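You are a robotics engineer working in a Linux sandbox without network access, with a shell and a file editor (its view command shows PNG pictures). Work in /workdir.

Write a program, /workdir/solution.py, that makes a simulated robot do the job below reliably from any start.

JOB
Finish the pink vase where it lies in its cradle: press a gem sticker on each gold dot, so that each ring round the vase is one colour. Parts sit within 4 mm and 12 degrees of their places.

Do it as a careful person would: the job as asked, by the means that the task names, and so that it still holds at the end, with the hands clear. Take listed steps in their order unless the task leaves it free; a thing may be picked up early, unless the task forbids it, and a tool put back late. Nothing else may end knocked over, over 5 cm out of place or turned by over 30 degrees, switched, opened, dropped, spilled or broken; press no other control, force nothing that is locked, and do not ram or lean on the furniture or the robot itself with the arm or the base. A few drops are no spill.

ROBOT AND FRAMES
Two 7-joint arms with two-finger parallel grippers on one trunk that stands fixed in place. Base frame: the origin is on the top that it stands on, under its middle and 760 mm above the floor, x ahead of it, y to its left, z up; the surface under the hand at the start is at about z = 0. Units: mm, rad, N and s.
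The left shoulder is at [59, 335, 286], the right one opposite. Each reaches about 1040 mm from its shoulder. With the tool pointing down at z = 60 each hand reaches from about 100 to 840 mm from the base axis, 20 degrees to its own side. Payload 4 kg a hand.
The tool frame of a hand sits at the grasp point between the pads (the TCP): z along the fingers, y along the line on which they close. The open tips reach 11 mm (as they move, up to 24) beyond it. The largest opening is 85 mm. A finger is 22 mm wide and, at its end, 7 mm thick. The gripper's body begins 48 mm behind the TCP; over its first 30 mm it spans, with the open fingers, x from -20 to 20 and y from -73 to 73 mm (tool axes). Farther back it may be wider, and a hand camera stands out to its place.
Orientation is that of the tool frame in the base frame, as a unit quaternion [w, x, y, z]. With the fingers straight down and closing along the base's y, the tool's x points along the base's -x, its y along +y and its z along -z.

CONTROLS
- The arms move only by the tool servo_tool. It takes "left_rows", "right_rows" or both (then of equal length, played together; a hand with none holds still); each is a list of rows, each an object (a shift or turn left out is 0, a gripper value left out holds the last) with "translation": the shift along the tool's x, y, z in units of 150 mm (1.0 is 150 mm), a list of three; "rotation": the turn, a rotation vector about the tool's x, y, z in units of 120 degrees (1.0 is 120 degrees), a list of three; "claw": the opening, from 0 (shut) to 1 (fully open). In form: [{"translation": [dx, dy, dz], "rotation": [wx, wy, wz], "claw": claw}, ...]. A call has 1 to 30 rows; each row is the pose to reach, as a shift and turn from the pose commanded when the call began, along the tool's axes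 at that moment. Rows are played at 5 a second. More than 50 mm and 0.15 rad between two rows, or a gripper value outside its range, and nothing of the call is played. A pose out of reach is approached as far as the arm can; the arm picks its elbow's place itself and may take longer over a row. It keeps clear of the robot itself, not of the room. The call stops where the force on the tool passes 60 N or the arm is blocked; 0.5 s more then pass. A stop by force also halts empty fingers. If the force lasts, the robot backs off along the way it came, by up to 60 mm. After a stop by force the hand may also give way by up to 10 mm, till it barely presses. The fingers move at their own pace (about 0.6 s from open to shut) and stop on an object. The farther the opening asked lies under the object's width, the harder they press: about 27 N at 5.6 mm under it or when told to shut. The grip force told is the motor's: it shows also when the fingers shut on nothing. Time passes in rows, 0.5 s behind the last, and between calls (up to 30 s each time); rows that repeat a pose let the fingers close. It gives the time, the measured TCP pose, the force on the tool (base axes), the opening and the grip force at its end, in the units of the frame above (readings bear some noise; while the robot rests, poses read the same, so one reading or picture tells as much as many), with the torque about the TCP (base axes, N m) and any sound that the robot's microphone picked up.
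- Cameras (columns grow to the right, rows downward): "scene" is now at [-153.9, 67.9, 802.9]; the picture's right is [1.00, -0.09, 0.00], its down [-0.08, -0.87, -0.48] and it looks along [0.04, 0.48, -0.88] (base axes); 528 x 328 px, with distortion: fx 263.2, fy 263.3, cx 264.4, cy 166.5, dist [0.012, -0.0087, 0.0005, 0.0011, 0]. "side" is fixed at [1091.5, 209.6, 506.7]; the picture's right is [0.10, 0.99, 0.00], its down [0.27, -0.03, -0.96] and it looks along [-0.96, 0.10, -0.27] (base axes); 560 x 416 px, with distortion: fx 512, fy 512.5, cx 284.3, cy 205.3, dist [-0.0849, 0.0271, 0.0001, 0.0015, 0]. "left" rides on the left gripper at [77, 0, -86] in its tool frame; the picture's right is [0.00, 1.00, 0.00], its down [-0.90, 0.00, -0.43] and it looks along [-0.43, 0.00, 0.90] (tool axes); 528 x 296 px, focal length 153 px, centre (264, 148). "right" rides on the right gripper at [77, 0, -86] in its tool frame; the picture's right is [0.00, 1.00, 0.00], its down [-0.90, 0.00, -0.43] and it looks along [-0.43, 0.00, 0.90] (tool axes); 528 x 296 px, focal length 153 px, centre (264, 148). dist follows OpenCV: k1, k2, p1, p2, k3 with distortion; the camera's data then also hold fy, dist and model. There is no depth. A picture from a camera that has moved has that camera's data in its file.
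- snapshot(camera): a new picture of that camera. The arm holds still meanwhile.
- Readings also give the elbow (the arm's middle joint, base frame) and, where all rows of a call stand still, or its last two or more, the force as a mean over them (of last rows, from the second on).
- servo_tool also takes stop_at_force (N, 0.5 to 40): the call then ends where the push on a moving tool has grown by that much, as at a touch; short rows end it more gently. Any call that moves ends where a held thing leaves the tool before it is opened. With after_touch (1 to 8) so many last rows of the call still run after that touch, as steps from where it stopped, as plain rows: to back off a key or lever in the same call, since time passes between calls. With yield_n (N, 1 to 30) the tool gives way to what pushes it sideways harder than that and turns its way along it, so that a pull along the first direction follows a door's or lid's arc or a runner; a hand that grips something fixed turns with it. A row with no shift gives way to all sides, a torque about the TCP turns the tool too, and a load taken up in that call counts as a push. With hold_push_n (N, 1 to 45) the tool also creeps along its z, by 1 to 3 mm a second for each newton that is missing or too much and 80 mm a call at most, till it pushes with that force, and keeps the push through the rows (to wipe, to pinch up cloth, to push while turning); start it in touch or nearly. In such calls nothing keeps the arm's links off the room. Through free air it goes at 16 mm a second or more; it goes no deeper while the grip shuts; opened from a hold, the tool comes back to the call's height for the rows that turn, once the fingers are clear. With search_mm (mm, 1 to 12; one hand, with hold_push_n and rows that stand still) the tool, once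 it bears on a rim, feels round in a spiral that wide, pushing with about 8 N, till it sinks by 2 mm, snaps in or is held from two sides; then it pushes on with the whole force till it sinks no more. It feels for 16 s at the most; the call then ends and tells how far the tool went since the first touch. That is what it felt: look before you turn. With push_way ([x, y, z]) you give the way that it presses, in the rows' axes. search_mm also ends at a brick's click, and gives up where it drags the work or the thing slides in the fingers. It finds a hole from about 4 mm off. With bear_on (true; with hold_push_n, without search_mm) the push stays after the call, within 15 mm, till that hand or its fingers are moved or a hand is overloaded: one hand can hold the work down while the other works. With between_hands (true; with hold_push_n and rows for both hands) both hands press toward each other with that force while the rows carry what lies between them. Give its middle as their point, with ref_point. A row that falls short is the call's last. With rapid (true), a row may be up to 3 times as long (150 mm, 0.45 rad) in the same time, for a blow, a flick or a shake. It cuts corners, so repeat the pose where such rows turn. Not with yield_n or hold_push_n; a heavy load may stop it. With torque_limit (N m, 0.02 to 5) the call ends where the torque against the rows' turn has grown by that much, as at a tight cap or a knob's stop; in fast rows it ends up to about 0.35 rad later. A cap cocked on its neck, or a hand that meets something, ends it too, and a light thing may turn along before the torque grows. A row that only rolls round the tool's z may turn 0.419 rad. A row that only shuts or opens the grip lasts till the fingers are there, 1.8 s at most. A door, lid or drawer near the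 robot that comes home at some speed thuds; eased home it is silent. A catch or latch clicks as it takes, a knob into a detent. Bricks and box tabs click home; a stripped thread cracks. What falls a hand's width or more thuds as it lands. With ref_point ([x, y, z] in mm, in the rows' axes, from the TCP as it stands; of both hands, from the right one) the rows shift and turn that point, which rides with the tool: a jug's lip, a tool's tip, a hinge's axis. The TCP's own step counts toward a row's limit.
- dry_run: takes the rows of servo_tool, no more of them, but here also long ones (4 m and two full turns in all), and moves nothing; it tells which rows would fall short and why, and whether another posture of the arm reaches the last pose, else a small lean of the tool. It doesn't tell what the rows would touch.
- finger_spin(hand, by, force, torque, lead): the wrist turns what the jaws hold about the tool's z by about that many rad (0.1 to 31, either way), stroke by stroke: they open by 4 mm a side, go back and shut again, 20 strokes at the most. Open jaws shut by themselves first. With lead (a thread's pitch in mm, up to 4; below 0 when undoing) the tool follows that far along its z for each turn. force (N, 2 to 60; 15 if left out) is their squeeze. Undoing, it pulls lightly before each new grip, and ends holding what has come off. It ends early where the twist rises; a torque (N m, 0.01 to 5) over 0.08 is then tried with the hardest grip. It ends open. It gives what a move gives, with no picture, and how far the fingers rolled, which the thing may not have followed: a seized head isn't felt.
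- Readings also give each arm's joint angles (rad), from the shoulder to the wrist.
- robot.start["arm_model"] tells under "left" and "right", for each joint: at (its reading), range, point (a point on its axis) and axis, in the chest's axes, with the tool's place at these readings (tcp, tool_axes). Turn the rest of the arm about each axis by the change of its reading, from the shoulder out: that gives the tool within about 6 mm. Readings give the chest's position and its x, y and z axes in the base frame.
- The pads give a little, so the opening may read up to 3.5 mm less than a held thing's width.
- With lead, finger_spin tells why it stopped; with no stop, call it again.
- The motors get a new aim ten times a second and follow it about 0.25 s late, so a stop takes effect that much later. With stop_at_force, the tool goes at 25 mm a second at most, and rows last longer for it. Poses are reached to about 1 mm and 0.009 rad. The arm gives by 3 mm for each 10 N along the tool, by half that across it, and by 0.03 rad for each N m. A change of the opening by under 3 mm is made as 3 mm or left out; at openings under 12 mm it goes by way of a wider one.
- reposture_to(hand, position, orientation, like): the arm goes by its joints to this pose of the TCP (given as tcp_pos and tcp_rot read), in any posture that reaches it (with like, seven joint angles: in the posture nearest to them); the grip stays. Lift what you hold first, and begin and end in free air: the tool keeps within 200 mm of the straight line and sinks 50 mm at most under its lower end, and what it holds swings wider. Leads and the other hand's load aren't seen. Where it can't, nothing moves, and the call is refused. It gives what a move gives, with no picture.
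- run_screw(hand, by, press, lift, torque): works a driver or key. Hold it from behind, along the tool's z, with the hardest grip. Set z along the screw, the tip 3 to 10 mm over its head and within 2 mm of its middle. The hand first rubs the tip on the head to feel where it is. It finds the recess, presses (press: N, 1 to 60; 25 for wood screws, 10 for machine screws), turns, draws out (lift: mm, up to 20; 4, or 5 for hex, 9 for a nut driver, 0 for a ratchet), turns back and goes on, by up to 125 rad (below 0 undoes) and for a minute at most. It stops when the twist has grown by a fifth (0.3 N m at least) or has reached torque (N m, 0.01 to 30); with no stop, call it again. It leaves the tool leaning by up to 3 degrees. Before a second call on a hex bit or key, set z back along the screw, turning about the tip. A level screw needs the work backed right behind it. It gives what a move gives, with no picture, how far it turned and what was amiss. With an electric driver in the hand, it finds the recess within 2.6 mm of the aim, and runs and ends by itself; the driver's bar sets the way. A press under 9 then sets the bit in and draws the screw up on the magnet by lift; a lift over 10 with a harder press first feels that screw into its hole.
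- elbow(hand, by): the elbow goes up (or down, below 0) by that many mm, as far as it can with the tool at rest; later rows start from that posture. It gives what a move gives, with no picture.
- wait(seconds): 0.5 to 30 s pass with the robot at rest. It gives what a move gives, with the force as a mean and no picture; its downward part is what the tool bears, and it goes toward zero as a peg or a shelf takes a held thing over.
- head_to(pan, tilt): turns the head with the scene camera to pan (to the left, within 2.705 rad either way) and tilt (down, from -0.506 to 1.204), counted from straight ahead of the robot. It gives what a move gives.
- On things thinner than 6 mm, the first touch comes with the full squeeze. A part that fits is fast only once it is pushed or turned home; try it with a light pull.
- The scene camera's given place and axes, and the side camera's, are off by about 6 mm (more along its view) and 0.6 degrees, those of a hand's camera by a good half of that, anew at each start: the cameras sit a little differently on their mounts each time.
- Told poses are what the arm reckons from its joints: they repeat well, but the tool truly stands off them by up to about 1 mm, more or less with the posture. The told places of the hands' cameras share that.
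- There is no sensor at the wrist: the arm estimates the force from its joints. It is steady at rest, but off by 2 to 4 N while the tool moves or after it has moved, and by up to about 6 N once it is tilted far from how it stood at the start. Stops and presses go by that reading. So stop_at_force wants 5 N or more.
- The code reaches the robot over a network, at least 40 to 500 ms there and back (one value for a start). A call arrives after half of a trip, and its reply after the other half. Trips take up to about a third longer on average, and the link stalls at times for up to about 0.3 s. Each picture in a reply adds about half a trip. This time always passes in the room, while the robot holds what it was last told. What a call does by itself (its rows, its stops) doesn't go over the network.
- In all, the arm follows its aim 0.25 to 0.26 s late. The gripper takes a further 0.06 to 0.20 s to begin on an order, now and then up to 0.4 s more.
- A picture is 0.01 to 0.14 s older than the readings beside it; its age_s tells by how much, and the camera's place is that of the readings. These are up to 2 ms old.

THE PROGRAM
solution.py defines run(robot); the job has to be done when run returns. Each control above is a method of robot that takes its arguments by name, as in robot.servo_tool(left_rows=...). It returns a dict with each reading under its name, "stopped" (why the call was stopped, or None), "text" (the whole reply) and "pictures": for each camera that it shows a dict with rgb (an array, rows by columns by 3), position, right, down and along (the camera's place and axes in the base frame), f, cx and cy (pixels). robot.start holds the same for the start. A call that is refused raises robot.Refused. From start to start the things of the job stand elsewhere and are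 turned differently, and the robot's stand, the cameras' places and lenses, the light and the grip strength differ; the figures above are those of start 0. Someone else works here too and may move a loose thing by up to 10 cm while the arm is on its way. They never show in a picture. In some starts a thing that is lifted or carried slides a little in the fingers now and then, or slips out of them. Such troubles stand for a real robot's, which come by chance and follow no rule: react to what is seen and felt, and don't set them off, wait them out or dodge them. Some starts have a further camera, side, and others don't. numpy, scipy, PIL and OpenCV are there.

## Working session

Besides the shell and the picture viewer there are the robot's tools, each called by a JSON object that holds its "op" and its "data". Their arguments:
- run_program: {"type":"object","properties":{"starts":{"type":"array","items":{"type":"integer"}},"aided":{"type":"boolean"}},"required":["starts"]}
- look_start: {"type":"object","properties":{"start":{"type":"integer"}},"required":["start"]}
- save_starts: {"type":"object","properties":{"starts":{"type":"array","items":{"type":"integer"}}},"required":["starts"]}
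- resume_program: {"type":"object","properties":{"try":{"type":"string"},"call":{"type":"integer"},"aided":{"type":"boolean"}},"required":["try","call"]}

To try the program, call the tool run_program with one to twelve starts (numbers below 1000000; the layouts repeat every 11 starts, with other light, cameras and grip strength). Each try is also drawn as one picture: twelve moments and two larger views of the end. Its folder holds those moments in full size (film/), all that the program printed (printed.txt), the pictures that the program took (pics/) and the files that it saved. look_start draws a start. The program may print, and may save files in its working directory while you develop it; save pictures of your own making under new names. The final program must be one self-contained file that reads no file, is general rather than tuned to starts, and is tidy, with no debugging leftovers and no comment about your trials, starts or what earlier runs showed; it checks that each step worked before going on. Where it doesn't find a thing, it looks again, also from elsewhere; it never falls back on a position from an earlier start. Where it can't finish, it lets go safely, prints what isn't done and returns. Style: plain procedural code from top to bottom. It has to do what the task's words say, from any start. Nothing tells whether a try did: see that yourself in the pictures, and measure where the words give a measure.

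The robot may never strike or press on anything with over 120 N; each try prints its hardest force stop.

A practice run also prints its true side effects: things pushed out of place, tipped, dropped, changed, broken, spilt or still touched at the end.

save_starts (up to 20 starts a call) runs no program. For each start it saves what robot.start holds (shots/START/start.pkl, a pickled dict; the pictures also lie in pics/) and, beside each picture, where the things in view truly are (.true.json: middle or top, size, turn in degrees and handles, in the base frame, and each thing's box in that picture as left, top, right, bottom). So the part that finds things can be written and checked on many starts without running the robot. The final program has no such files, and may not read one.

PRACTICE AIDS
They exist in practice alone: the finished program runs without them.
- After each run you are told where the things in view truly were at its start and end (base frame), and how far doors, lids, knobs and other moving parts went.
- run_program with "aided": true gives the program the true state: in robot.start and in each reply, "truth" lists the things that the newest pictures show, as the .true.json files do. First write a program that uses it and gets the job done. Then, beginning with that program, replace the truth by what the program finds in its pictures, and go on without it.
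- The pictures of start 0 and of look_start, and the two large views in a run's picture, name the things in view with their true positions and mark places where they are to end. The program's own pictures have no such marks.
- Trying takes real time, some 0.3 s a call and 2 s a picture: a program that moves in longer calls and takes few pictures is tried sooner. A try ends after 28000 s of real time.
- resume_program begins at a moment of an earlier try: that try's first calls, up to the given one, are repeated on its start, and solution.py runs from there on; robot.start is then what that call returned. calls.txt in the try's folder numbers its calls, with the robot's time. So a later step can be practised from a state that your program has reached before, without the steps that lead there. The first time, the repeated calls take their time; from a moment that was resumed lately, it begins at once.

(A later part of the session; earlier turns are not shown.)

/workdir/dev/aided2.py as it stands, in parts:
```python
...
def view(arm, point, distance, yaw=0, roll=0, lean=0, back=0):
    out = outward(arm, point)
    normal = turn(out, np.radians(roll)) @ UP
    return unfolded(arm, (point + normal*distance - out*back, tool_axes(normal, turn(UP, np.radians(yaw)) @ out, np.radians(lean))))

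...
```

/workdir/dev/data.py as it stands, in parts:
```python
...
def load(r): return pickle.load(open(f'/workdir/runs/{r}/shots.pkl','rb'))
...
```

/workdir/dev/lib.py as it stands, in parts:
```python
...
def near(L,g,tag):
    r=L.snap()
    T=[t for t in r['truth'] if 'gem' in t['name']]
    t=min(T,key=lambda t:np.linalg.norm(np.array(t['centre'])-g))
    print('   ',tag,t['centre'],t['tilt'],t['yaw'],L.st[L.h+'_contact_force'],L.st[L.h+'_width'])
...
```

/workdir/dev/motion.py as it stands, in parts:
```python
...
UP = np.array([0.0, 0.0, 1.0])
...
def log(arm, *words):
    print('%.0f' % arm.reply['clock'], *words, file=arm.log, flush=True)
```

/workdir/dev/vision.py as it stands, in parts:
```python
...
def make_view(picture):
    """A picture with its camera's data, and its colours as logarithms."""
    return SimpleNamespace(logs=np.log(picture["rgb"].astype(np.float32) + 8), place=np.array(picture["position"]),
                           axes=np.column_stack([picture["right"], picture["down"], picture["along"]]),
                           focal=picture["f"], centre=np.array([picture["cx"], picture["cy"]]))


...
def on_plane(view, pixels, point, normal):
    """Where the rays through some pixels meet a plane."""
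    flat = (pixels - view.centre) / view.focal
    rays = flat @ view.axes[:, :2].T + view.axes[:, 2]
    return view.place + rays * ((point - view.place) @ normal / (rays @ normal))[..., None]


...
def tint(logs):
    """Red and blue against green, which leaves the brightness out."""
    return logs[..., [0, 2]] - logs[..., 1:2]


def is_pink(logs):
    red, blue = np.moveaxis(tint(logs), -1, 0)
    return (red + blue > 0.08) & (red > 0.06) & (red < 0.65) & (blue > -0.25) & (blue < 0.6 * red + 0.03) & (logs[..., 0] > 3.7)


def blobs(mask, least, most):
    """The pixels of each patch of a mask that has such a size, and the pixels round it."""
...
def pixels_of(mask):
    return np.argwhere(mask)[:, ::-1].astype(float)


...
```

```bash
cd /workdir; cat dev/vision.py; cat dev/aided2.py
```

```text
from motion import *
from scipy.ndimage import map_coordinates

VASE_TOP = 106.0
TILE_TOP = 9.0
NO_ERROR = np.zeros(6)

# ---------------------------------------------------------------- pictures

def make_view(picture):
    """A picture with its camera's data, and its colours as logarithms."""
    return SimpleNamespace(logs=np.log(picture["rgb"].astype(np.float32) + 8), place=np.array(picture["position"]),
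                           axes=np.column_stack([picture["right"], picture["down"], picture["along"]]),
                           focal=picture["f"], centre=np.array([picture["cx"], picture["cy"]]))


def remounted(view, error):
    """The view with the error of the camera's mount (a shift and a turn) taken out."""
    return SimpleNamespace(**{**vars(view), "place": view.place + view.axes @ error[:3],
                              "axes": view.axes @ turn(error[3:], 1)})


def project(view, points):
    local = (points - view.place) @ view.axes
    return view.centre + view.focal * local[..., :2] / np.maximum(local[..., 2:], 1e-3)


def on_plane(view, pixels, point, normal):
    """Where the rays through some pixels meet a plane."""
    flat = (pixels - view.centre) / view.focal
    rays = flat @ view.axes[:, :2].T + view.axes[:, 2]
    return view.place + rays * ((point - view.place) @ normal / (rays @ normal))[..., None]


def sample(view, pixels):
    """The log colours at some pixels; not a number outside the picture."""
    places = [pixels[..., 1], pixels[..., 0]]
    return np.stack([map_coordinates(view.logs[..., k], places, order=1, cval=np.nan) for k in range(3)], -1)


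def tint(logs):
    """Red and blue against green, which leaves the brightness out."""
    return logs[..., [0, 2]] - logs[..., 1:2]


def is_pink(logs):
    red, blue = np.moveaxis(tint(logs), -1, 0)
    return (red + blue > 0.08) & (red > 0.06) & (red < 0.65) & (blue > -0.25) & (blue < 0.6 * red + 0.03) & (logs[..., 0] > 3.7)


def blobs(mask, least, most):
    """The pixels of each patch of a mask that has such a size, and the pixels round it."""
    count, labels, stats, _ = cv2.connectedComponentsWithStats(mask.astype(np.uint8))
    for label in range(1, count):
        if least <= stats[label, cv2.CC_STAT_AREA] <= most:
            patch = (labels == label).astype(np.uint8)
            inner, outer = (cv2.dilate(patch, np.ones((size, size), np.uint8)) for size in (3, 5))
            yield patch > 0, outer > inner


def pixels_of(mask):
    return np.argwhere(mask)[:, ::-1].astype(float)


def dot_pixels(view):
    """The middles of the gold spots that have pink all round them."""
    logs = cv2.GaussianBlur(view.logs, (0, 0), 0.6)
    red, blue = np.moveaxis(tint(logs), -1, 0)
    pink = is_pink(logs)
    found = []
    for patch, rim in blobs((red + blue < 0.0) & (blue < -0.15) & (red > 0.03), 4, 500):
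        if pink[rim].mean() > 0.8:
            weights = np.maximum(np.median(blue[rim]) - blue[patch], 1e-3)
            if weights.max() > 0.25:
                found.append(np.average(pixels_of(patch), 0, weights))
    return np.reshape(found, (-1, 2))


def gather(points, reach):
    """Groups points that lie together; returns the indices of each group."""
    groups = []
    for index, point in enumerate(points):
        near = [group for group in groups if np.linalg.norm(points[group].mean(0) - point) < reach]
        if near:
            near[0].append(index)
        else:
            groups.append([index])
    return groups


def measure_dots(views):
    """Fits the places of the dots and the error of the camera's mount to all views at once."""
    sights = [(number, pixel) for number, view in enumerate(views) for pixel in dot_pixels(view)]
    rough = np.array([on_plane(views[number], pixel, UP * (VASE_TOP - 3), UP) for number, pixel in sights])
    groups = [group for group in gather(rough, 11.0) if len({sights[k][0] for k in group}) >= 3]

    def misfit(unknown):
        true_views = [remounted(view, unknown[:6]) for view in views]
        dots = unknown[6:].reshape(-1, 3)
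        errors = [project(true_views[sights[k][0]], dot) - sights[k][1] for dot, group in zip(dots, groups) for k in group]
        return np.concatenate(errors + [unknown[:3] / 12, unknown[3:6] / 0.025])

    fit = least_squares(misfit, np.concatenate([NO_ERROR] + [rough[group].mean(0) for group in groups]), loss="soft_l1", f_scale=0.7, x_scale="jac")
    return fit.x[6:].reshape(-1, 3), fit.x[:6], fit, groups, sights


# ---------------------------------------------------------------- gems

CROWN = [(4.8, 9.9), (6.0, 9.9), (10.7, 5.3)]  # heights and radii of the coloured part of a gem
BASE = [(0.0, 9.6)]  # the mirror-like part under it
ROUND = np.linspace(0, 2 * np.pi, 32, endpoint=False)
CIRCLE = np.column_stack([np.cos(ROUND), np.sin(ROUND)])


def plane_axes(normal):
    first = unit(across(np.array([0.0, 1.0, 0.0]), normal))
    return np.array([first, np.cross(normal, first)])


def outline(view, foot, normal, rims):
    """Pixels on the outline of a gem, one for each direction of CIRCLE."""
    pixels = np.vstack([project(view, foot + normal * height + radius * CIRCLE @ plane_axes(normal)) for height, radius in rims])
    return pixels[np.argmax(pixels @ CIRCLE.T, axis=0)]


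def edge_worth(colour_step, light_step):
    """How much the steps in colour and in brightness across a line make it an edge, from 0 to 3."""
    worth = 2 * np.tanh(np.linalg.norm(tint(colour_step), axis=-1) / 0.35) + np.tanh(np.abs(light_step.mean(-1)) / 0.12)
    return np.nan_to_num(worth)


def outline_score(view, foot, normal, shifts, sides=slice(None)):
    """How well a gem's outline fits the picture at each of some shifts from `foot`."""
    middle = foot + normal * 6
    moved = (project(view, middle + shifts) - project(view, middle))[:, None]
    steps = []
    for rims, gap in ((CROWN, 1.2), (CROWN + BASE, 0.9)):
        edge = outline(view, foot, normal, rims) + moved
        steps.append(sample(view, edge - CIRCLE * gap) - sample(view, edge + CIRCLE * gap))
    return edge_worth(*steps)[:, sides].mean(1)


def grid(normal, reach, step):
    ticks = np.arange(-reach, reach + step / 2, step)
    return np.stack(np.meshgrid(ticks, ticks), -1) @ plane_axes(normal)


def hue(logs):
    """The middle colour of some samples: on the unit circle if it is vivid, near zero if it is white."""
    middle = np.nanmedian(tint(logs).reshape(-1, 2), axis=0)
    return middle / max(np.linalg.norm(middle), 0.45)


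def same_colour(one, other):
    return np.linalg.norm(one - other) < 0.5


def fit_gem(views, foot, normal, reach):
    """The gem whose outline best fits the views near `foot`, with the score of that fit."""
    shifts = grid(normal, reach, 0.5).reshape(-1, 3)
    scores = np.mean([outline_score(view, foot, normal, shifts) for view in views], axis=0)
    foot = foot + shifts[scores.argmax()]
    crown = foot + normal * 8.5 + grid(normal, 4.5, 1.5)
    rim = foot + 17 * CIRCLE @ plane_axes(normal)
    inside = np.array([sample(view, project(view, crown)) for view in views])
    ring = np.array([sample(view, project(view, rim)) for view in views])
    calm = np.mean([edge_worth(d, d).mean() for d in ring - np.roll(ring, 1, 1)])
    return SimpleNamespace(foot=foot, score=scores.max(), colour=hue(inside), each=[outline_score(v, foot, normal, np.zeros((1,3)))[0] for v in views], light=np.nanmedian(inside), ring=np.nanmedian(ring), ringhue=hue(ring), calm=calm)


def roundness(view, places):
    """For a level grid of places a millimetre apart: how much a gem's rim shows round each."""
    flat = cv2.GaussianBlur(sample(view, project(view, places + UP * 4)), (0, 0), 0.7)
    total = 0
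    for way in CIRCLE[::2]:
        inner, outer, far = (np.roll(flat, -np.round(way * radius).astype(int), (1, 0)) for radius in (8.3, 11.9, 15.5))
        total += (edge_worth(inner - outer, inner - outer) - edge_worth(far - outer, far - outer)) / 16
    return total


def gems_in(views, spot, reach=125):
    places = spot + grid(UP, reach, 1)
    score = np.mean([roundness(view, places) for view in views], axis=0)
    peaks = (score == cv2.dilate(score, np.ones((17, 17)))) & (score > 0.05)
    found = [fit_gem(views, place, UP, 3.5) for place in places[peaks]]
    for g,s in zip(found,score[peaks]): g.coarse=s
    return found
import sys; sys.path.insert(0,'/workdir/dev')
from motion import *
np.set_printoptions(precision=1,suppress=True,linewidth=200)

def snap(arm, tag, camera=None, **kw):
    camera = camera or arm.hand
    r = arm.robot.snapshot(camera=camera)
    arm.shots.append(dict(tag=tag, pic=r['pictures'][camera], truth=r['truth'], pose=measured_pose(arm), width=float(reading(arm,'width')), **kw))
    for t in r['truth']: arm.seen[t['name'], tuple(t['centre']) if 'centre' in t else 0] = t
    arm.reply['truth']=r['truth']
    return r['truth']

def true_gem(arm, near, full=False):
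    T=[t for t in arm.reply['truth'] if t['name']=='gem sticker']
    if not T: return np.zeros(3) if not full else None
    t=min(T,key=lambda t:np.linalg.norm(np.array(t['centre'])-near))
    return t if full else np.array(t['centre'])

def take_posture(arm):
    side = np.sign(arm.shoulder[1])
    out = turn(UP, side*1.1) @ np.array([1.,0,0])
    goal = across(arm.shoulder, UP) + out*320 + UP*330, tool_axes(UP, out, 0)
    arm.reply = arm.robot.reposture_to(hand=arm.hand, position=goal[0].tolist(), orientation=np.roll(Rotation.from_matrix(goal[1]).as_quat(),1).tolist(), like=[-1.1,0.1,0,1.7,0,1.35,0])
    arm.aim = goal
    log(arm,'posture',reading(arm,'joint angles'))

def view(arm, point, distance, yaw=0, roll=0, lean=0, back=0):
    out = outward(arm, point)
    normal = turn(out, np.radians(roll)) @ UP
    return unfolded(arm, (point + normal*distance - out*back, tool_axes(normal, turn(UP, np.radians(yaw)) @ out, np.radians(lean))))

def make(robot, hand, logf):
    shoulder = np.array(robot.start['arm_model'][hand]['point'][1]) + robot.start['chest position']
    shoulder[:2] = (np.array(robot.start['arm_model'][hand]['point'][0]) + robot.start['chest position'])[:2]
    arm = SimpleNamespace(robot=robot, hand=hand, reply=robot.start, shoulder=shoulder, safe_height=165.0, log=logf, shots=[], seen={})
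    arm.aim = measured_pose(arm)
    return arm

def run(robot):
    hand = 'left' if robot.start['head pan, tilt'][0] > 0 else 'right'
    logf=open('log.txt','w')
    other = make(robot, 'right' if hand=='left' else 'left', logf)
    p = shifted(other.aim, UP*max(0,380-other.aim[0][2]))
    move(other, p); move(other, swung(other, p, -bearing(other,p[0])))
    log(other,'parked',measured_pose(other)[0])
    arm = make(robot, hand, logf)
    arm.shots.append(dict(tag='start', pic=robot.start['pictures']['scene'], truth=robot.start['truth']))
    try:
        work(arm)
    except Exception as e:
        log(arm,'ABORT',repr(e)); print('ABORT',repr(e))
    finally:
        pickle.dump(arm.shots, open('shots.pkl','wb'))

def work(arm):
    side = np.sign(arm.shoulder[1])
    take_posture(arm)
    T = snap(arm,'first')
    V = np.array([t for t in T if t['name']=='pink vase'][0]['centre']) + [0,0,4]
    top = V + UP*42
    for kw in [dict(distance=150), dict(distance=110,yaw=55), dict(distance=100,roll=30,lean=5,back=15), dict(distance=75,lean=15,back=-10), dict(distance=100,roll=-30,lean=5,back=15), dict(distance=110,yaw=-55)]:
        travel(arm, view(arm, top, **kw)); snap(arm,'vase')
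    base = across(arm.shoulder, UP)
    far = base + np.array([0,side*410,0]); near = base + np.array([0,-side*150,0])
    for kw in [dict(distance=165,back=60), dict(distance=120,back=0,yaw=40), dict(distance=120,back=0,yaw=-40)]:
        travel(arm, view(arm, far, **kw)); snap(arm,'tile')
    for kw in [dict(distance=150,back=20,yaw=50*side), dict(distance=165,back=45,yaw=0), dict(distance=150,back=20,yaw=-50*side)]:
        p=view(arm, near, **kw); log(arm,'view',p[0],p[0]+p[1]@CAMERA_PLACE)
        travel(arm, p); snap(arm,'tile')
    gems = []
    for (n,c),t in arm.seen.items():
        if n=='gem sticker' and all(np.linalg.norm(np.array(c)-UP*5-g)>5 for g in gems): gems.append(np.array(c)-UP*5)
    log(arm,'gems',len(gems))
    gems.sort(key=lambda g:np.linalg.norm((g-base)[:2]))
    gems=[gems[i] for i in (0,5,1,6,2,7,3,8,4,9,10) if i<len(gems)]
    axis = np.array([0,side,0.])
    sites = [(i,1) for i in range(7)] + [(i,-1) for i in range(3,7)]
    for k,(gem,(i,row)) in enumerate(zip(gems,sites)):
        normal = turn(axis, np.radians(22.5)*row) @ UP
        dot = V + axis*(i-3)*24 + normal*42
        try:
            one(arm,k,gem,dot,normal,axis)
        except Trouble as e:
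            P=measured_pose(arm)[0]
            log(arm,'TROUBLE',e,P); print('TROUBLE',k,e,P)
            snap(arm,'lost'); log(arm,true_gem(arm,P,True))
            move(arm, unfolded(arm,shifted(arm.aim,UP*60))); snap(arm,'lost'); log(arm,true_gem(arm,P,True))
    for kw in [dict(distance=100,roll=25,lean=10), dict(distance=100,roll=-25,lean=10), dict(distance=150)]:
        travel(arm, view(arm, top, **kw), 85); snap(arm,'final')

def one(arm,k,gem,dot,normal,axis):
    out, lean = plan_grasp(arm, gem, UP, max(np.radians(20),least_lean(arm, dot, normal, axis)))
    log(arm,'GEM',k,gem,'dot',dot,'out',out,'lean %.0f'%np.degrees(lean))
    pose = pose_over(gem, UP, out, lean, 0)
    travel(arm, shifted(pose, UP*35), 30); snap(arm,'hover',gem=gem)
    if np.linalg.norm(true_gem(arm,gem)-gem-UP*5)>3:
        log(arm,'MOVED',true_gem(arm,gem,True)); print('MOVED',k,gem,true_gem(arm,gem)); raise Trouble('moved')
    h = feel(arm, pose, UP); log(arm,'tile felt %.1f %.1f'%(h,push_along(arm,UP)), true_gem(arm,gem))
    move(arm, shifted(pose, UP*(h+1.3)), rest=2); set_fingers(arm, 0)
    log(arm,'grip',reading(arm,'width'),reading(arm,'finger_force'),'h %.1f'%((measured_pose(arm)[0]-pose[0])[2]-h))
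    P,R=measured_pose(arm); first=R.T@(true_gem(arm,P)-P)
    move(arm, shifted(pose, UP*25), length=10)
    P,R=measured_pose(arm); log(arm,'lifted',R.T@(true_gem(arm,P)-P)-first)
    pose = pose_over(dot, normal, axis, lean, 0)
    travel(arm, shifted(pose, normal*35)); snap(arm,'dot',dot=dot,normal=normal)
    P,R=measured_pose(arm); g=true_gem(arm,P); log(arm,'in hand',R.T@(g-P)-first,reading(arm,'width'),true_gem(arm,P,True))
    if reading(arm,'width')<10: raise Trouble('lost')
    off=(g-dot)@axis
    if abs(off)>1.6: pose=shifted(pose,-axis*off); log(arm,'SLID',off); print('SLID',k,off)
    move(arm, shifted(pose, normal*7), length=12, rest=2); snap(arm,'low',dot=dot,normal=normal)
    light = k%2==0
    for attempt in range(6):
        h = feel(arm, pose, normal, 1.0); o=['light' if light else 'hard', 'h %.1f F %.1f'%(h,push_along(arm,normal))]
        move(arm, shifted(pose, normal*(h+1.5))); move(arm, shifted(pose, normal*(h+.7)), 18.6 if light else None, rest=3)
        rest = push_along(arm,normal); o.append('g%.1f'%reading(arm,'finger_force'))
        for depth in np.arange(0.1,2.6,0.3):
            move(arm, shifted(pose, normal*(h-depth))); o.append('%.1f'%(push_along(arm,normal)-rest))
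            if push_along(arm,normal)-rest>1.5: break
        before = true_gem(arm,dot)
        set_fingers(arm, 26); snap(arm,'released',dot=dot,normal=normal)
        after = true_gem(arm,dot); log(arm,'STICK',np.linalg.norm(after-before)<2.3,*o,after-dot-normal*5.3)
        if np.linalg.norm(after-before)<2.3: break
        move(arm, shifted(pose, normal*.7)); set_fingers(arm, 0); move(arm, shifted(pose, normal*4))
    move(arm, shifted(pose, normal*16), length=8); set_fingers(arm, 0)
    top = tool_axes(normal, axis, lean); top = dot + axis*6.5 + normal*GEM_HEIGHT - top@FINGER_CORNER, top
    t = feel(arm, top, normal); log(arm,'top %.1f %.1f'%(t,push_along(arm,normal)))
    move(arm, shifted(top, normal*9), length=5); move(arm, shifted(pose, normal*35), 30); snap(arm,'done',dot=dot,normal=normal)
    log(arm,'END',true_gem(arm,dot)-dot-normal*5.3)
```

```bash
cd /workdir; cat dev/data.py dev/cases.py dev/t.py dev/sh.py; ls shots shots/0 shots/0/pics; cat shots/0/pics/*scene.true.json | head -60; nproc
```

```text
import pickle,numpy as np,cv2,sys,glob
sys.path.insert(0,'/workdir/dev'); import cam
def load(r): return pickle.load(open(f'/workdir/runs/{r}/shots.pkl','rb'))
def nearest(s,P):
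    T=[np.array(t['centre']) for t in s['truth'] if t['name']=='gem sticker']
    return min(T,key=lambda c:np.linalg.norm(c-P)) if T else None
def is_white(s):
    u=cam.proj(s['pic'],nearest(s,s['gem'])+[0,0,3])[0].astype(int); c=s['pic']['rgb'][u[1]-5:u[1]+6,u[0]-6:u[0]+7].reshape(-1,3)+4.
    return np.percentile(np.abs(np.log(c[:,[0,2]]/c[:,1:2])).max(1),70)<0.33
from data import *
from vision import *
E=pickle.load(open('/workdir/dev/mount.pkl','rb'))
C=[]
for r in ['022_start%d'%s for s in range(2,8)]:
    S=load(r)
    for i,s in enumerate(S):
        if s['tag']=='hover': w=is_white(s)
        if s['tag'] in('hover','low','released','done'):
            n=UP if s['tag']=='hover' else s['normal']
            P=nearest(s,s['gem'] if s['tag']=='hover' else s['dot'] if s['tag']=='done' else s['pose'][0]+s['pose'][1][:,2]*20)-n*5.35
            if s['tag']=='hover': P[2]=9
            elif s['tag']!='low':
                if np.linalg.norm(P-s['dot'])>7: continue
                P=P-n*((P-s['dot'])@n)
            C.append(dict(run=r,i=i,tag=s['tag'],white=w,foot=P,normal=n,pic=s['pic'],x=unit(across(s['pose'][1][:,0],n)),y=s['pose'][1][:,1],mount=E[r],pose=s['pose']))
pickle.dump(C,open('/workdir/dev/cases.pkl','wb')); print(len(C))
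from data import *
from vision import *
import time,warnings; warnings.simplefilter('ignore')
np.set_printoptions(precision=2,suppress=True,linewidth=200)
E=pickle.load(open('/workdir/dev/mount.pkl','rb'))
tip={'2':2.74,'3':2.26,'4':3.07,'5':4.63,'6':2.4,'7':2.31}
for mode in ('survey','hover'):
  TP=[];FP=[]
  for r in ['022_start%d'%s for s in range(2,8)]:
    S=load(r); m=E[r].copy(); m[1]-=(tip[r[-1]]-2.7)*0.84
    ts=[s for s in S if s['tag']=='tile']
    G=np.array(list({tuple(t['centre']) for s in ts for t in s['truth'] if t['name']=='gem sticker'}))
    for part in ((ts[:3],ts[3:]) if mode=='survey' else [[s] for s in S if s['tag']=='hover']):
        views=[remounted(make_view(s['pic']),m) for s in part]
        mine=G[np.linalg.norm(G-part[0]['pose'][0],axis=1)<300] if mode=='survey' else nearest(part[0],part[0]['gem'])[None]; t=time.time()
        F=gems_in(views,mine.mean(0)-UP*5,125 if mode=='survey' else 36); hit=0
        if mode=='hover': F=[g for g in F if np.linalg.norm(g.foot-mine[0])<22]
        for g in F:
            d=np.linalg.norm(mine[:,:2]-g.foot[:2],axis=1); row=[g.score,min(g.each),*g.colour,g.light,g.ring,*g.ringhue,g.calm,g.coarse,d.min()]
            (TP if d.min()<6 else FP).append(row); hit+=d.min()<6
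        if hit!=len(mine): print(r,len(mine),'hit',hit,'of',len(F),'%.1fs'%(time.time()-t))
  TP=np.array(TP);FP=np.array(FP); w=np.linalg.norm(TP[:,2:4],axis=1)<.5
  print(mode,'score min hue light ring ringhue calm coarse err'); print(TP[w]); print(TP[~w].min(0),TP[~w].max(0),sep='\n')
  k=(FP[:,8]<.45); print('FP calm',k.sum(),len(FP)); print(FP[k][np.argsort(-FP[k,0])][:10])
  print('FP coarse'); print(FP[np.argsort(-FP[:,9])][:6])
import pickle,sys,cv2,numpy as np
# usage: sh.py RUN ncols scale crop(x0,y0,x1,y1|-) idx...
S=pickle.load(open(sys.argv[1]+'/shots.pkl','rb')); nc=int(sys.argv[2]); sc=float(sys.argv[3])
cr=None if sys.argv[4]=='-' else [int(v) for v in sys.argv[4].split(',')]
sel=[]
for a in sys.argv[5:]:
    sel+= [int(a)%len(S)] if a.lstrip('-').isdigit() else [i for i,s in enumerate(S) if s['tag']==a]
ims=[]
for i in sel:
    im=np.ascontiguousarray(S[i]['pic']['rgb'][...,::-1])
    if cr: im=im[cr[1]:cr[3],cr[0]:cr[2]]
    im=cv2.resize(im,None,fx=sc,fy=sc,interpolation=cv2.INTER_CUBIC); cv2.putText(im,f"{i} {S[i]['tag']}",(3,14),0,.5,(0,255,255),1); ims.append(im)
while len(ims)%nc: ims.append(ims[0]*0)
cv2.imwrite('/workdir/dev/z.png',np.vstack([np.hstack(ims[i:i+nc]) for i in range(0,len(ims),nc)]))
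shots:
0
1
10
11
12
13
14
15
16
17
18
19
2
3
4
5
6
7
8
9

shots/0:
pics
start.pkl

shots/0/pics:
000_left.json
000_left.png
000_left.true.json
000_right.json
000_right.png
000_right.true.json
000_scene.json
000_scene.png
000_scene.true.json
000_side.json
000_side.png
000_side.true.json
{"time_s": 0.0, "things": [{"name": "gem sticker", "centre": [5.0, 717.0, 14.0], "size": [20.0, 20.0, 11.0], "yaw": -98.0, "tilt": 0, "foot_top_z": [9.0, 20.0], "box": [288, 111, 293, 117]}, {"name": "gem sticker", "centre": [54.0, 210.0, 14.0], "size": [20.0, 20.0, 11.0], "yaw": -65.0, "tilt": 0, "foot_top_z": [9.0, 20.0], "box": [328, 244, 335, 251]}, {"name": "gem sticker", "centre": [12.0, 766.0, 14.0], "size": [20.0, 20.0, 11.0], "yaw": -98.0, "tilt": 0, "foot_top_z": [9.0, 20.0], "box": [288, 101, 293, 106]}, {"name": "gem sticker", "centre": [75.0, 164.0, 14.0], "size": [20.0, 20.0, 11.0], "yaw": -65.0, "tilt": 0, "foot_top_z": [9.0, 20.0], "box": [338, 260, 346, 267]}, {"name": "gem sticker", "centre": [98.0, 704.0, 14.0], "size": [20.0, 20.0, 11.0], "yaw": -98.0, "tilt": 0, "foot_top_z": [9.0, 20.0], "box": [312, 112, 318, 118]}, {"name": "gem sticker", "centre": [97.0, 229.0, 14.0], "size": [20.0, 20.0, 11.0], "yaw": -65.0, "tilt": 0, "foot_top_z": [9.0, 20.0], "box": [340, 236, 348, 243]}, {"name": "gem sticker", "centre": [105.0, 754.0, 14.0], "size": [20.0, 20.0, 11.0], "yaw": -98.0, "tilt": 0, "foot_top_z": [9.0, 20.0], "box": [312, 102, 317, 107]}, {"name": "gem sticker", "centre": [11.0, 190.0, 14.0], "size": [20.0, 20.0, 11.0], "yaw": -65.0, "tilt": 0, "foot_top_z": [9.0, 20.0], "box": [315, 252, 322, 261]}, {"name": "gem sticker", "centre": [32.0, 144.0, 14.0], "size": [20.0, 20.0, 11.0], "yaw": -65.0, "tilt": 0, "foot_top_z": [9.0, 20.0], "box": [325, 269, 333, 276]}, {"name":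 "gem sticker", "centre": [58.0, 760.0, 14.0], "size": [20.0, 20.0, 11.0], "yaw": -98.0, "tilt": 0, "foot_top_z": [9.0, 20.0], "box": [300, 102, 305, 107]}, {"name": "gem sticker", "centre": [52.0, 710.0, 14.0], "size": [20.0, 20.0, 11.0], "yaw": -98.0, "tilt": 0, "foot_top_z": [9.0, 20.0], "box": [300, 112, 306, 117]}, {"name": "table tripod", "centre": [264.0, 84.0, 67.0], "size": [34.0, 34.0, 58.0], "yaw": 8.0, "tilt": 0, "foot_top_z": [38.0, 96.0], "box": [417, 279, 438, 294]}, {"name": "tripod leg", "centre": [336.0, 94.0, 26.0], "moves": "turns", "axis": [-0.13, 0.99, 0.0], "pivot": [276.0, 86.0, 50.0], "now": -0.0, "shut_open": [0.0, 62.0], "box": [434, 274, 459, 287]}, {"name": "tripod leg", "centre": [237.0, 18.0, 26.0], "moves": "turns", "axis": [0.92, -0.38, 0.0], "pivot": [260.0, 73.0, 50.0], "now": -0.0, "shut_open": [0.0, 62.0], "box": [411, 292, 428, 335]}, {"name": "medium vase", "centre": [429.0, 388.0, 96.0], "size": [84.0, 84.0, 190.0], "yaw": -90.0, "tilt": 0, "foot_top_z": [1.0, 191.0], "box": [417, 142, 485, 194]}, {"name": "tripod leg", "centre": [221.0, 141.0, 26.0], "moves": "turns", "axis": [-0.79, -0.61, 0.0], "pivot": [257.0, 94.0, 50.0], "now": -0.0, "shut_open": [0.0, 62.0], "box": [378, 252, 422, 285]}]}2
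```

View /workdir/start0/pics/000_scene.png

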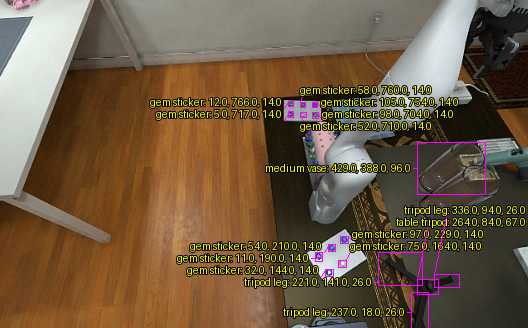

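```bash
cd /workdir; cat > dev/t4.py <<'EOF'
from data import *
from vision import *
import json
np.set_printoptions(precision=0,suppress=True,linewidth=200)
ims=[]
for s in range(20):
    S=pickle.load(open(f'/workdir/shots/{s}/start.pkl','rb'))
    T={}
    for f in glob.glob(f'/workdir/shots/{s}/pics/*.true.json'):
        for t in json.load(open(f))['things']: T[t['name'],tuple(t['centre'])]=t
    G=np.array([k[1] for k in T if k[0]=='gem sticker'])
    V=[k[1] for k in T if k[0]=='pink vase']
    side=np.sign(S['head pan, tilt'][0])
    far=G[np.abs(G[:,1])>500]; near=G[np.abs(G[:,1])<500]
    print(s,list(S['pictures']),S['head pan, tilt'],V,len(far),far.mean(0),len(near),near.mean(0), S['left_tcp_pos'],S['right_tcp_pos'])
    if s==0: print(S['pictures']['scene'].keys(), S.keys())
EOF
cd dev; python3 t4.py; cat cam.py
```

```text
0 ['scene', 'right', 'left', 'side'] [1.482, 1.068] [] 6 [ 55. 735.  14.] 5 [ 54. 187.  14.] [393.5, 555.0, 362.5] [374.7, 35.6, 326.1]
dict_keys(['position', 'right', 'down', 'along', 'f', 'cx', 'cy', 'fy', 'dist', 'model', 'age_s', 'rgb']) dict_keys(['stopped', 'text', 'clock', 'left_tcp_pos', 'left_tcp_rot', 'left_contact_force', 'left_ft_torque', 'left_width', 'left_finger_force', 'left_joint angles', 'left_elbow', 'right_tcp_pos', 'right_tcp_rot', 'right_contact_force', 'right_ft_torque', 'right_width', 'right_finger_force', 'right_joint angles', 'right_elbow', 'chest position', 'chest axes', 'head pan, tilt', 'pictures', 'arm_model'])
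1 ['scene', 'right', 'left', 'side'] [-1.396, 1.166] [] 6 [  85. -727.   14.] 5 [  58. -167.   14.] [457.8, -48.2, 378.9] [403.0, -532.6, 317.1]
2 ['scene', 'right', 'left', 'side'] [1.23, 1.121] [] 6 [ 37. 737.  14.] 5 [ 71. 176.  14.] [418.3, 631.5, 335.4] [372.6, 52.4, 337.6]
3 ['scene', 'right', 'left', 'side'] [0.717, 1.038] [] 6 [ 84. 742.  14.] 5 [ 52. 167.  14.] [365.5, 509.4, 334.3] [371.8, 54.3, 270.5]
4 ['scene', 'right', 'left', 'side'] [-0.794, 1.122] [] 6 [  99. -727.   14.] 5 [  71. -191.   14.] [451.7, -87.6, 293.5] [391.6, -493.7, 328.5]
5 ['scene', 'right', 'left', 'side'] [-0.771, 1.119] [] 6 [ 100. -744.   14.] 5 [  53. -197.   14.] [454.9, -67.3, 391.2] [384.4, -474.9, 389.3]
6 ['scene', 'right', 'left', 'side'] [1.527, 1.157] [] 6 [ 68. 728.  14.] 5 [ 82. 202.  14.] [396.3, 574.6, 390.6] [373.8, 41.8, 291.1]
7 ['scene', 'right', 'left', 'side'] [1.419, 1.133] [] 6 [ 79. 727.  14.] 5 [ 37. 217.  14.] [376.5, 501.5, 370.1] [370.3, 65.6, 327.8]
8 ['scene', 'right', 'left', 'side'] [-1.288, 0.955] [] 6 [  54. -729.   14.] 5 [  70. -181.   14.] [459.9, -1.0, 383.5] [378.3, -581.4, 325.9]
9 ['scene', 'right', 'left', 'side'] [-1.143, 1.141] [] 6 [  76. -746.   14.] 5 [  85. -183.   14.] [453.1, -76.0, 339.0] [429.8, -644.9, 294.5]
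10 ['scene', 'right', 'left', 'side'] [1.265, 0.944] [] 6 [ 37. 737.  14.] 5 [ 94. 200.  14.] [407.1, 476.6, 354.0] [369.7, 68.5, 323.3]
11 ['scene', 'right', 'left', 'side'] [0.96, 1.075] [] 6 [ 55. 735.  14.] 5 [ 54. 187.  14.] [378.4, 500.7, 377.7] [373.3, 48.0, 334.2]
12 ['scene', 'right', 'left', 'side'] [-0.876, 1.018] [] 6 [  85. -727.   14.] 5 [  58. -167.   14.] [543.0, -23.1, 324.8] [375.0, -393.1, 317.9]
13 ['scene', 'right', 'left', 'side'] [1.101, 1.065] [] 6 [ 37. 737.  14.] 5 [ 71. 176.  14.] [348.9, 473.1, 391.6] [375.7, 18.9, 377.6]
14 ['scene', 'right', 'left', 'side'] [0.974, 1.124] [] 6 [ 84. 742.  14.] 5 [ 52. 167.  14.] [390.4, 437.4, 375.6] [372.0, 56.0, 353.1]
15 ['scene', 'right', 'left', 'side'] [-1.374, 1.025] [] 6 [  99. -727.   14.] 5 [  71. -191.   14.] [452.3, -83.4, 269.9] [446.0, -582.1, 305.7]
16 ['scene', 'right', 'left', 'side'] [-0.948, 1.03] [(15.0, -505.0, 60.0)] 6 [ 100. -744.   14.] 5 [  53. -197.   14.] [459.7, -5.2, 360.2] [381.5, -497.6, 317.5]
17 ['scene', 'right', 'left', 'side'] [1.243, 1.079] [] 6 [ 68. 728.  14.] 5 [ 82. 202.  14.] [405.9, 477.2, 325.1] [376.4, 6.8, 301.2]
18 ['scene', 'right', 'left', 'side'] [1.381, 1.171] [] 6 [ 79. 727.  14.] 5 [ 37. 217.  14.] [427.4, 491.5, 332.5] [376.4, 0.3, 335.8]
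19 ['scene', 'right', 'left', 'side'] [-0.705, 0.99] [] 6 [  54. -729.   14.] 5 [  70. -181.   14.] [459.1, -21.3, 359.8] [367.3, -559.0, 390.6]
import numpy as np, cv2
def K(p): return np.array([[p['f'],0,p['cx']],[0,p.get('fy',p['f']),p['cy']],[0,0,1.]])
def rays(p,uv):
    uv=np.array(uv,float).reshape(-1,1,2)
    n=cv2.undistortPoints(uv,K(p),np.array(p.get('dist',np.zeros(5)),float)).reshape(-1,2)
    d=n[:,:1]*np.array(p['right'])+n[:,1:]*np.array(p['down'])+np.array(p['along'])
    return d/np.linalg.norm(d,axis=1)[:,None]
def tri(obs):
    A=np.zeros((3,3));b=np.zeros(3)
    for p,uv in obs:
        d=rays(p,uv)[0]; M=np.eye(3)-np.outer(d,d); A+=M; b+=M@np.array(p['position'])
    return np.linalg.solve(A,b)
def proj(p,X):
    X=np.array(X,float).reshape(-1,3)-p['position']
    c=X@np.c_[p['right'],p['down'],p['along']]
    return cv2.projectPoints(c,np.zeros(3),np.zeros(3),K(p),np.array(p.get('dist',np.zeros(5)),float))[0].reshape(-1,2)
```

```bash
cd /workdir; python3 - <<'EOF'
import pickle,cv2,numpy as np
ims=[]
for r in ['022_start2','022_start4','022_start5','022_start7']:
    S=pickle.load(open(f'runs/{r}/shots.pkl','rb'))
    ims.append([s for s in S if s['tag']=='first'][0]['pic']['rgb'][...,::-1])
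cv2.imwrite('dev/z.png',np.vstack([np.hstack(ims[:2]),np.hstack(ims[2:])]))
EOF
```

```text
(no output)
```

View /workdir/dev/z.png

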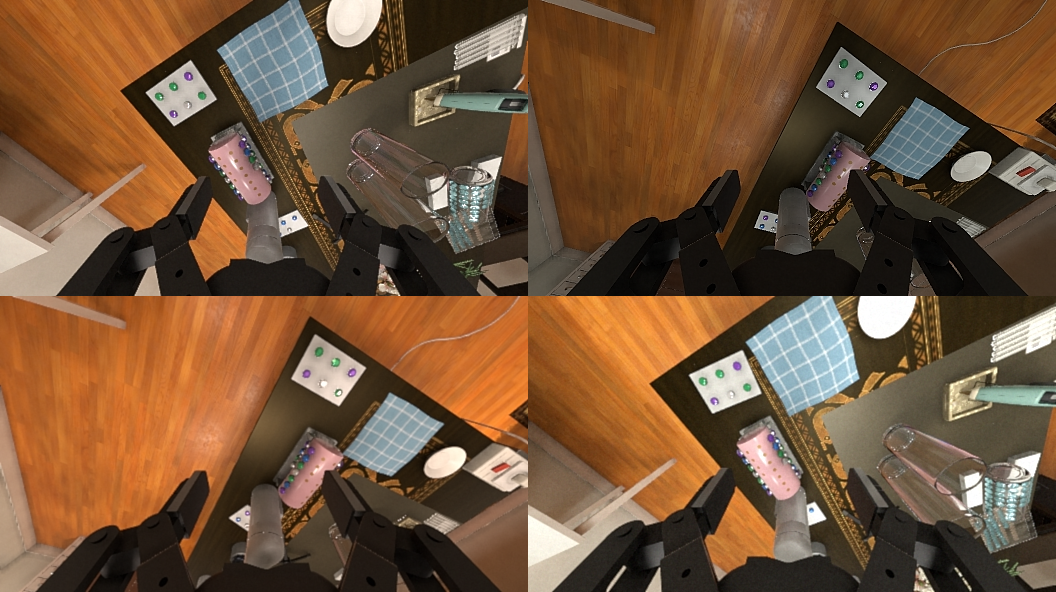

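```bash
cd /workdir/dev; cat > t4.py <<'EOF'
from data import *
from vision import *
import json
np.set_printoptions(precision=0,suppress=True,linewidth=220)
def patches_at(view, mask, height, least, most):
    """Patches of a mask that lie at some height and cover so many mm2: their middles, areas and rims."""
    for patch, rim in blobs(mask, 3, mask.size):
        middle = on_plane(view, pixels_of(patch).mean(0), UP*height, UP)
        depth = (middle - view.place) @ view.axes[:, 2]
        area = patch.sum() * (depth / view.focal) ** 2
        if depth > 0 and least < area < most:
            yield middle, area, rim
def pink_spots(view):
    mask = cv2.morphologyEx(is_pink(cv2.GaussianBlur(view.logs,(0,0),0.6)).astype(np.uint8), cv2.MORPH_OPEN, np.ones((3,3)))
    return sorted(((a,m) for m,a,_ in patches_at(view, mask, 90, 300, 30000)), key=lambda x:-x[0])
def gem_spots(view):
    flat = cv2.medianBlur(np.exp(view.logs).clip(0,255).astype(np.uint8), 15 if view.focal>200 else 21)
    back = np.log(flat.astype(np.float32)+1e-3)
    step = np.linalg.norm(tint(view.logs-back),axis=-1)
    red, blue = np.moveaxis(tint(view.logs-back),-1,0)
    mask = (step>0.3)&(np.linalg.norm(tint(back),axis=-1)<0.3)&(back.mean(-1)>4.4)&((red<-0.15)|(blue>0.3))
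    return [(a,m) for m,a,_ in patches_at(view, mask, 16, 80, 600)]
for s in range(20):
    S=pickle.load(open(f'/workdir/shots/{s}/start.pkl','rb'))
    T={}
    for f in glob.glob(f'/workdir/shots/{s}/pics/*.true.json'):
        for t in json.load(open(f))['things']: T[t['name'],tuple(t['centre'])]=t
    G=np.array([k[1] for k in T if k[0]=='gem sticker'])
    v=make_view(S['pictures']['scene'])
    g=gem_spots(v)
    d=[np.linalg.norm(G-m,axis=1).min() for a,m in g]
    print(s,'PINK',[(int(a),m[:2]) for a,m in pink_spots(v)][:3],'GEM far',sum(x<22 and abs(m[1])>500 for x,(a,m) in zip(d,g)),'near',sum(x<22 and abs(m[1])<500 for x,(a,m) in zip(d,g)),'FP',[m[:2] for x,(a,m) in zip(d,g) if x>22])
for r in ['022_start%d'%s for s in range(2,8)]:
    s=[s for s in load(r) if s['tag']=='first'][0]; v=make_view(s['pic'])
    G=np.array([t['centre'] for x in load(r) if x['tag']=='tile' for t in x['truth'] if t['name']=='gem sticker'])
    g=gem_spots(v); d=[np.linalg.norm(G-m,axis=1).min() for a,m in g]
    print(r,[t['centre'] for t in s['truth'] if t['name']=='pink vase'],'PINK',[(int(a),m[:2]) for a,m in pink_spots(v)][:3],'GEM far',sum(x<22 and abs(m[1])>500 for x,(a,m) in zip(d,g)),'near',sum(x<22 and abs(m[1])<500 for x,(a,m) in zip(d,g)),'FP',[m[:2] for x,(a,m) in zip(d,g) if x>22])
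EOF
python3 t4.py | sed 's/array//g'
```

```text
0 PINK [(8362, ([ 74., 527.])), (4739, ([-1180.,  1432.]))] GEM far 5 near 4 FP [([158., 617.]), ([ 59., 602.]), ([ 59., 576.]), ([794., 488.])]
1 PINK [(15693, ([  35., -487.]))] GEM far 3 near 0 FP [([ 156., -759.]), ([ 161., -710.]), ([   8., -582.]), ([  49., -214.]), ([  89., -187.]), ([ 130., -162.]), ([ 101., -119.])]
2 PINK [(7028, ([ 60., 556.])), (4414, ([379., 340.])), (3365, ([382., 269.]))] GEM far 1 near 3 FP [([ 61., 765.]), ([-32., 765.]), ([ 63., 718.]), ([774., 464.]), ([-30., 717.]), ([ 37., 601.]), ([ 37., 576.]), ([ 36., 522.]), ([ 38., 485.])]
3 PINK [(4830, ([ 70., 572.])), (4346, ([ 288., -261.]))] GEM far 5 near 3 FP [([807., 474.]), ([175., 772.]), ([ 48., 594.]), ([ 50., 528.]), ([ 49., 486.]), ([ 612., -401.]), ([ 377., -429.])]
4 PINK [(15321, ([   3., -491.]))] GEM far 5 near 4 FP [([  68., -572.]), ([  66., -530.]), ([ -29., -602.]), ([ -30., -577.])]
5 PINK [(15881, ([  15., -488.]))] GEM far 5 near 4 FP [([  83., -577.]), ([  83., -516.]), ([ -16., -594.])]
6 PINK [(9073, ([ 70., 526.]))] GEM far 5 near 4 FP [([156., 623.]), ([ 55., 585.]), ([ 54., 523.]), ([824., 470.]), ([ 54., 483.])]
7 PINK [(9005, ([ 76., 528.])), (1073, ([-1151.,  1397.]))] GEM far 5 near 4 FP [([842., 485.]), ([ 59., 587.])]
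8 PINK [(15698, ([  21., -478.]))] GEM far 3 near 4 FP [([ -13., -564.]), ([  91., -515.])]
9 PINK [(15385, ([  20., -475.])), (13782, ([-307., -338.]))] GEM far 5 near 4 FP [([-227., -753.]), ([  88., -560.]), ([ -10., -560.]), ([  89., -514.]), ([-348., -336.])]
10 PINK [(15895, ([1977., 1053.])), (15001, ([-1172.,  1478.])), (9741, ([ 77., 515.]))] GEM far 5 near 4 FP [([ 59., 576.]), ([ 59., 514.]), ([ 60., 474.])]
11 PINK [(6399, ([ 71., 546.])), (4736, ([ 280., -244.]))] GEM far 5 near 3 FP [([799., 471.]), ([209., 778.]), ([ 53., 590.]), ([ 54., 527.]), ([ 54., 489.])]
12 PINK [(16131, ([  21., -484.])), (4622, ([826.,  81.])), (4143, ([ 940., -123.]))] GEM far 5 near 4 FP [([  90., -519.]), ([  -8., -596.]), ([  -9., -572.])]
13 PINK [(5014, ([ 69., 560.])), (727, ([413., 289.])), (604, ([ 44., 423.]))] GEM far 5 near 3 FP [([191., 767.]), ([174., 727.]), ([ 50., 598.]), ([ 51., 572.]), ([ 52., 510.]), ([ 54., 469.])]
14 PINK [(7999, ([ 75., 520.])), (5743, ([ 303., -265.])), (1931, ([387., 320.]))] GEM far 5 near 4 FP [([180., 665.]), ([ 58., 573.]), ([ 59., 512.]), ([ 58., 472.])]
15 PINK [(15585, ([   6., -494.])), (4500, ([-325., -344.])), (450, ([-269., -263.]))] GEM far 5 near 4 FP [([ -24., -592.]), ([  75., -535.]), ([  74., -479.])]
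16 PINK [(15111, ([   9., -484.]))] GEM far 5 near 4 FP [([  75., -500.]), ([ -22., -579.])]
17 PINK [(9916, ([ 69., 519.])), (5618, ([415., 354.])), (4173, ([434., 438.]))] GEM far 5 near 4 FP [([802., 479.]), ([ 49., 598.]), ([ 50., 573.]), ([ 52., 510.]), ([ 53., 471.])]
18 PINK [(10011, ([ 77., 523.])), (9823, ([-1167.,  1442.])), (2508, ([430., 348.]))] GEM far 5 near 4 FP [([160., 609.]), ([837., 476.]), ([ 59., 609.]), ([ 59., 577.]), ([ 59., 526.]), ([ 60., 485.])]
19 PINK [(16008, ([  14., -488.]))] GEM far 5 near 4 FP [([  83., -575.]), ([ -19., -581.])]
022_start2 [[85.0, 505.0, 60.0]] PINK [(14582, ([ 89., 515.])), (2137, ([379., 393.])), (796, ([390., 468.]))] GEM far 5 near 1 FP [([103., 552.])]
022_start3 [[85.0, 505.0, 60.0]] PINK [(13267, ([ 93., 517.]))] GEM far 5 near 0 FP [([109., 554.]), ([111., 526.]), ([109., 499.]), ([ -0., 395.])]
022_start4 [[15.0, -505.0, 60.0]] PINK [(11197, ([  26., -525.]))] GEM far 5 near 1 FP []
022_start5 [[15.0, -505.0, 60.0]] PINK [(14244, ([  23., -526.])), (489, ([-551., -579.]))] GEM far 4 near 1 FP [([  27., -557.]), ([  22., -529.]), ([  21., -501.])]
022_start6 [[85.0, 505.0, 60.0]] PINK [(13709, ([ 91., 517.])), (2513, ([431., 304.])), (350, ([529., 323.]))] GEM far 5 near 0 FP [([368., 598.]), ([779., 316.]), ([190., 598.]), ([106., 556.]), ([106., 528.]), ([107., 500.]), ([ -5., 439.])]
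022_start7 [[85.0, 505.0, 60.0]] PINK [(14053, ([ 93., 519.])), (2622, ([451., 286.])), (1697, ([386., 224.]))] GEM far 5 near 0 FP [([108., 559.]), ([108., 530.]), ([109., 502.])]
```

```bash
cd /workdir/dev; cat > t5.py <<'EOF'
from data import *
from vision import *
import json
np.set_printoptions(precision=0,suppress=True,linewidth=220)
def patches_at(view, mask, height, least, most):
    for patch, rim in blobs(mask, 3, mask.size):
        middle = on_plane(view, pixels_of(patch).mean(0), UP*height, UP)
        depth = (middle - view.place) @ view.axes[:, 2]
        area = patch.sum() * (depth / view.focal) ** 2
        if depth > 0 and least < area < most:
            yield middle, area, patch, rim
def is_gem_coloured(logs):
    red, blue = np.moveaxis(tint(logs), -1, 0)
    return ((red<-0.3)|(blue>0.35))&(logs.max(-1)>3.9)
def pink_spots(view):
    mask = cv2.morphologyEx(is_pink(cv2.GaussianBlur(view.logs,(0,0),0.6)).astype(np.uint8), cv2.MORPH_OPEN, np.ones((3,3)))
    out=[]
    for m,a,p,rim in patches_at(view, mask, 90, 1000, 30000):
        near=cv2.dilate(p.astype(np.uint8),np.ones((9,9)))>0
        out.append((int(100*is_gem_coloured(view.logs)[near].mean()),int(a),m[:2]))
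    return sorted(out,key=lambda x:-x[0])
for s in range(20):
    S=pickle.load(open(f'/workdir/shots/{s}/start.pkl','rb'))
    v=make_view(S['pictures']['scene'])
    print(s,pink_spots(v)[:4])
EOF
python3 t5.py | sed 's/array//g'
python3 - <<'EOF'
import pickle,cv2,numpy as np
ims=[]
for r in ['022_start2','022_start5']:
    S=pickle.load(open(f'/workdir/runs/{r}/shots.pkl','rb'))
    V=[s for s in S if s['tag']=='vase']
    ims.append(np.hstack([V[i]['pic']['rgb'][10:250,140:400,::-1] for i in (0,2,3,4)]))
cv2.imwrite('/workdir/dev/z.png',np.vstack(ims))
EOF
```

```text
0 [(8, 8362, ([ 74., 527.])), (0, 4739, ([-1180.,  1432.]))]
1 [(2, 15693, ([  35., -487.]))]
2 [(4, 7028, ([ 60., 556.])), (0, 2380, ([389., 418.])), (0, 4414, ([379., 340.])), (0, 3365, ([382., 269.]))]
3 [(7, 4830, ([ 70., 572.])), (0, 4346, ([ 288., -261.]))]
4 [(2, 15321, ([   3., -491.]))]
5 [(1, 15881, ([  15., -488.]))]
6 [(6, 9073, ([ 70., 526.]))]
7 [(5, 9005, ([ 76., 528.])), (0, 1073, ([-1151.,  1397.]))]
8 [(1, 15698, ([  21., -478.]))]
9 [(2, 15385, ([  20., -475.])), (0, 13782, ([-307., -338.]))]
10 [(5, 9741, ([ 77., 515.])), (0, 15895, ([1977., 1053.])), (0, 15001, ([-1172.,  1478.]))]
11 [(5, 6399, ([ 71., 546.])), (0, 4736, ([ 280., -244.]))]
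12 [(2, 16131, ([  21., -484.])), (0, 1004, ([ 851., -645.])), (0, 1297, ([ 411., -944.])), (0, 1126, ([ 654., -650.]))]
13 [(3, 5014, ([ 69., 560.]))]
14 [(5, 7999, ([ 75., 520.])), (0, 1931, ([387., 320.])), (0, 5743, ([ 303., -265.]))]
15 [(3, 15585, ([   6., -494.])), (0, 4500, ([-325., -344.]))]
16 [(2, 15111, ([   9., -484.]))]
17 [(5, 9916, ([ 69., 519.])), (0, 3304, ([508., 977.])), (0, 4173, ([434., 438.])), (0, 5618, ([415., 354.]))]
18 [(7, 10011, ([ 77., 523.])), (0, 9823, ([-1167.,  1442.])), (0, 2508, ([430., 348.])), (0, 1463, ([-163.,   83.]))]
19 [(2, 16008, ([  14., -488.]))]
```

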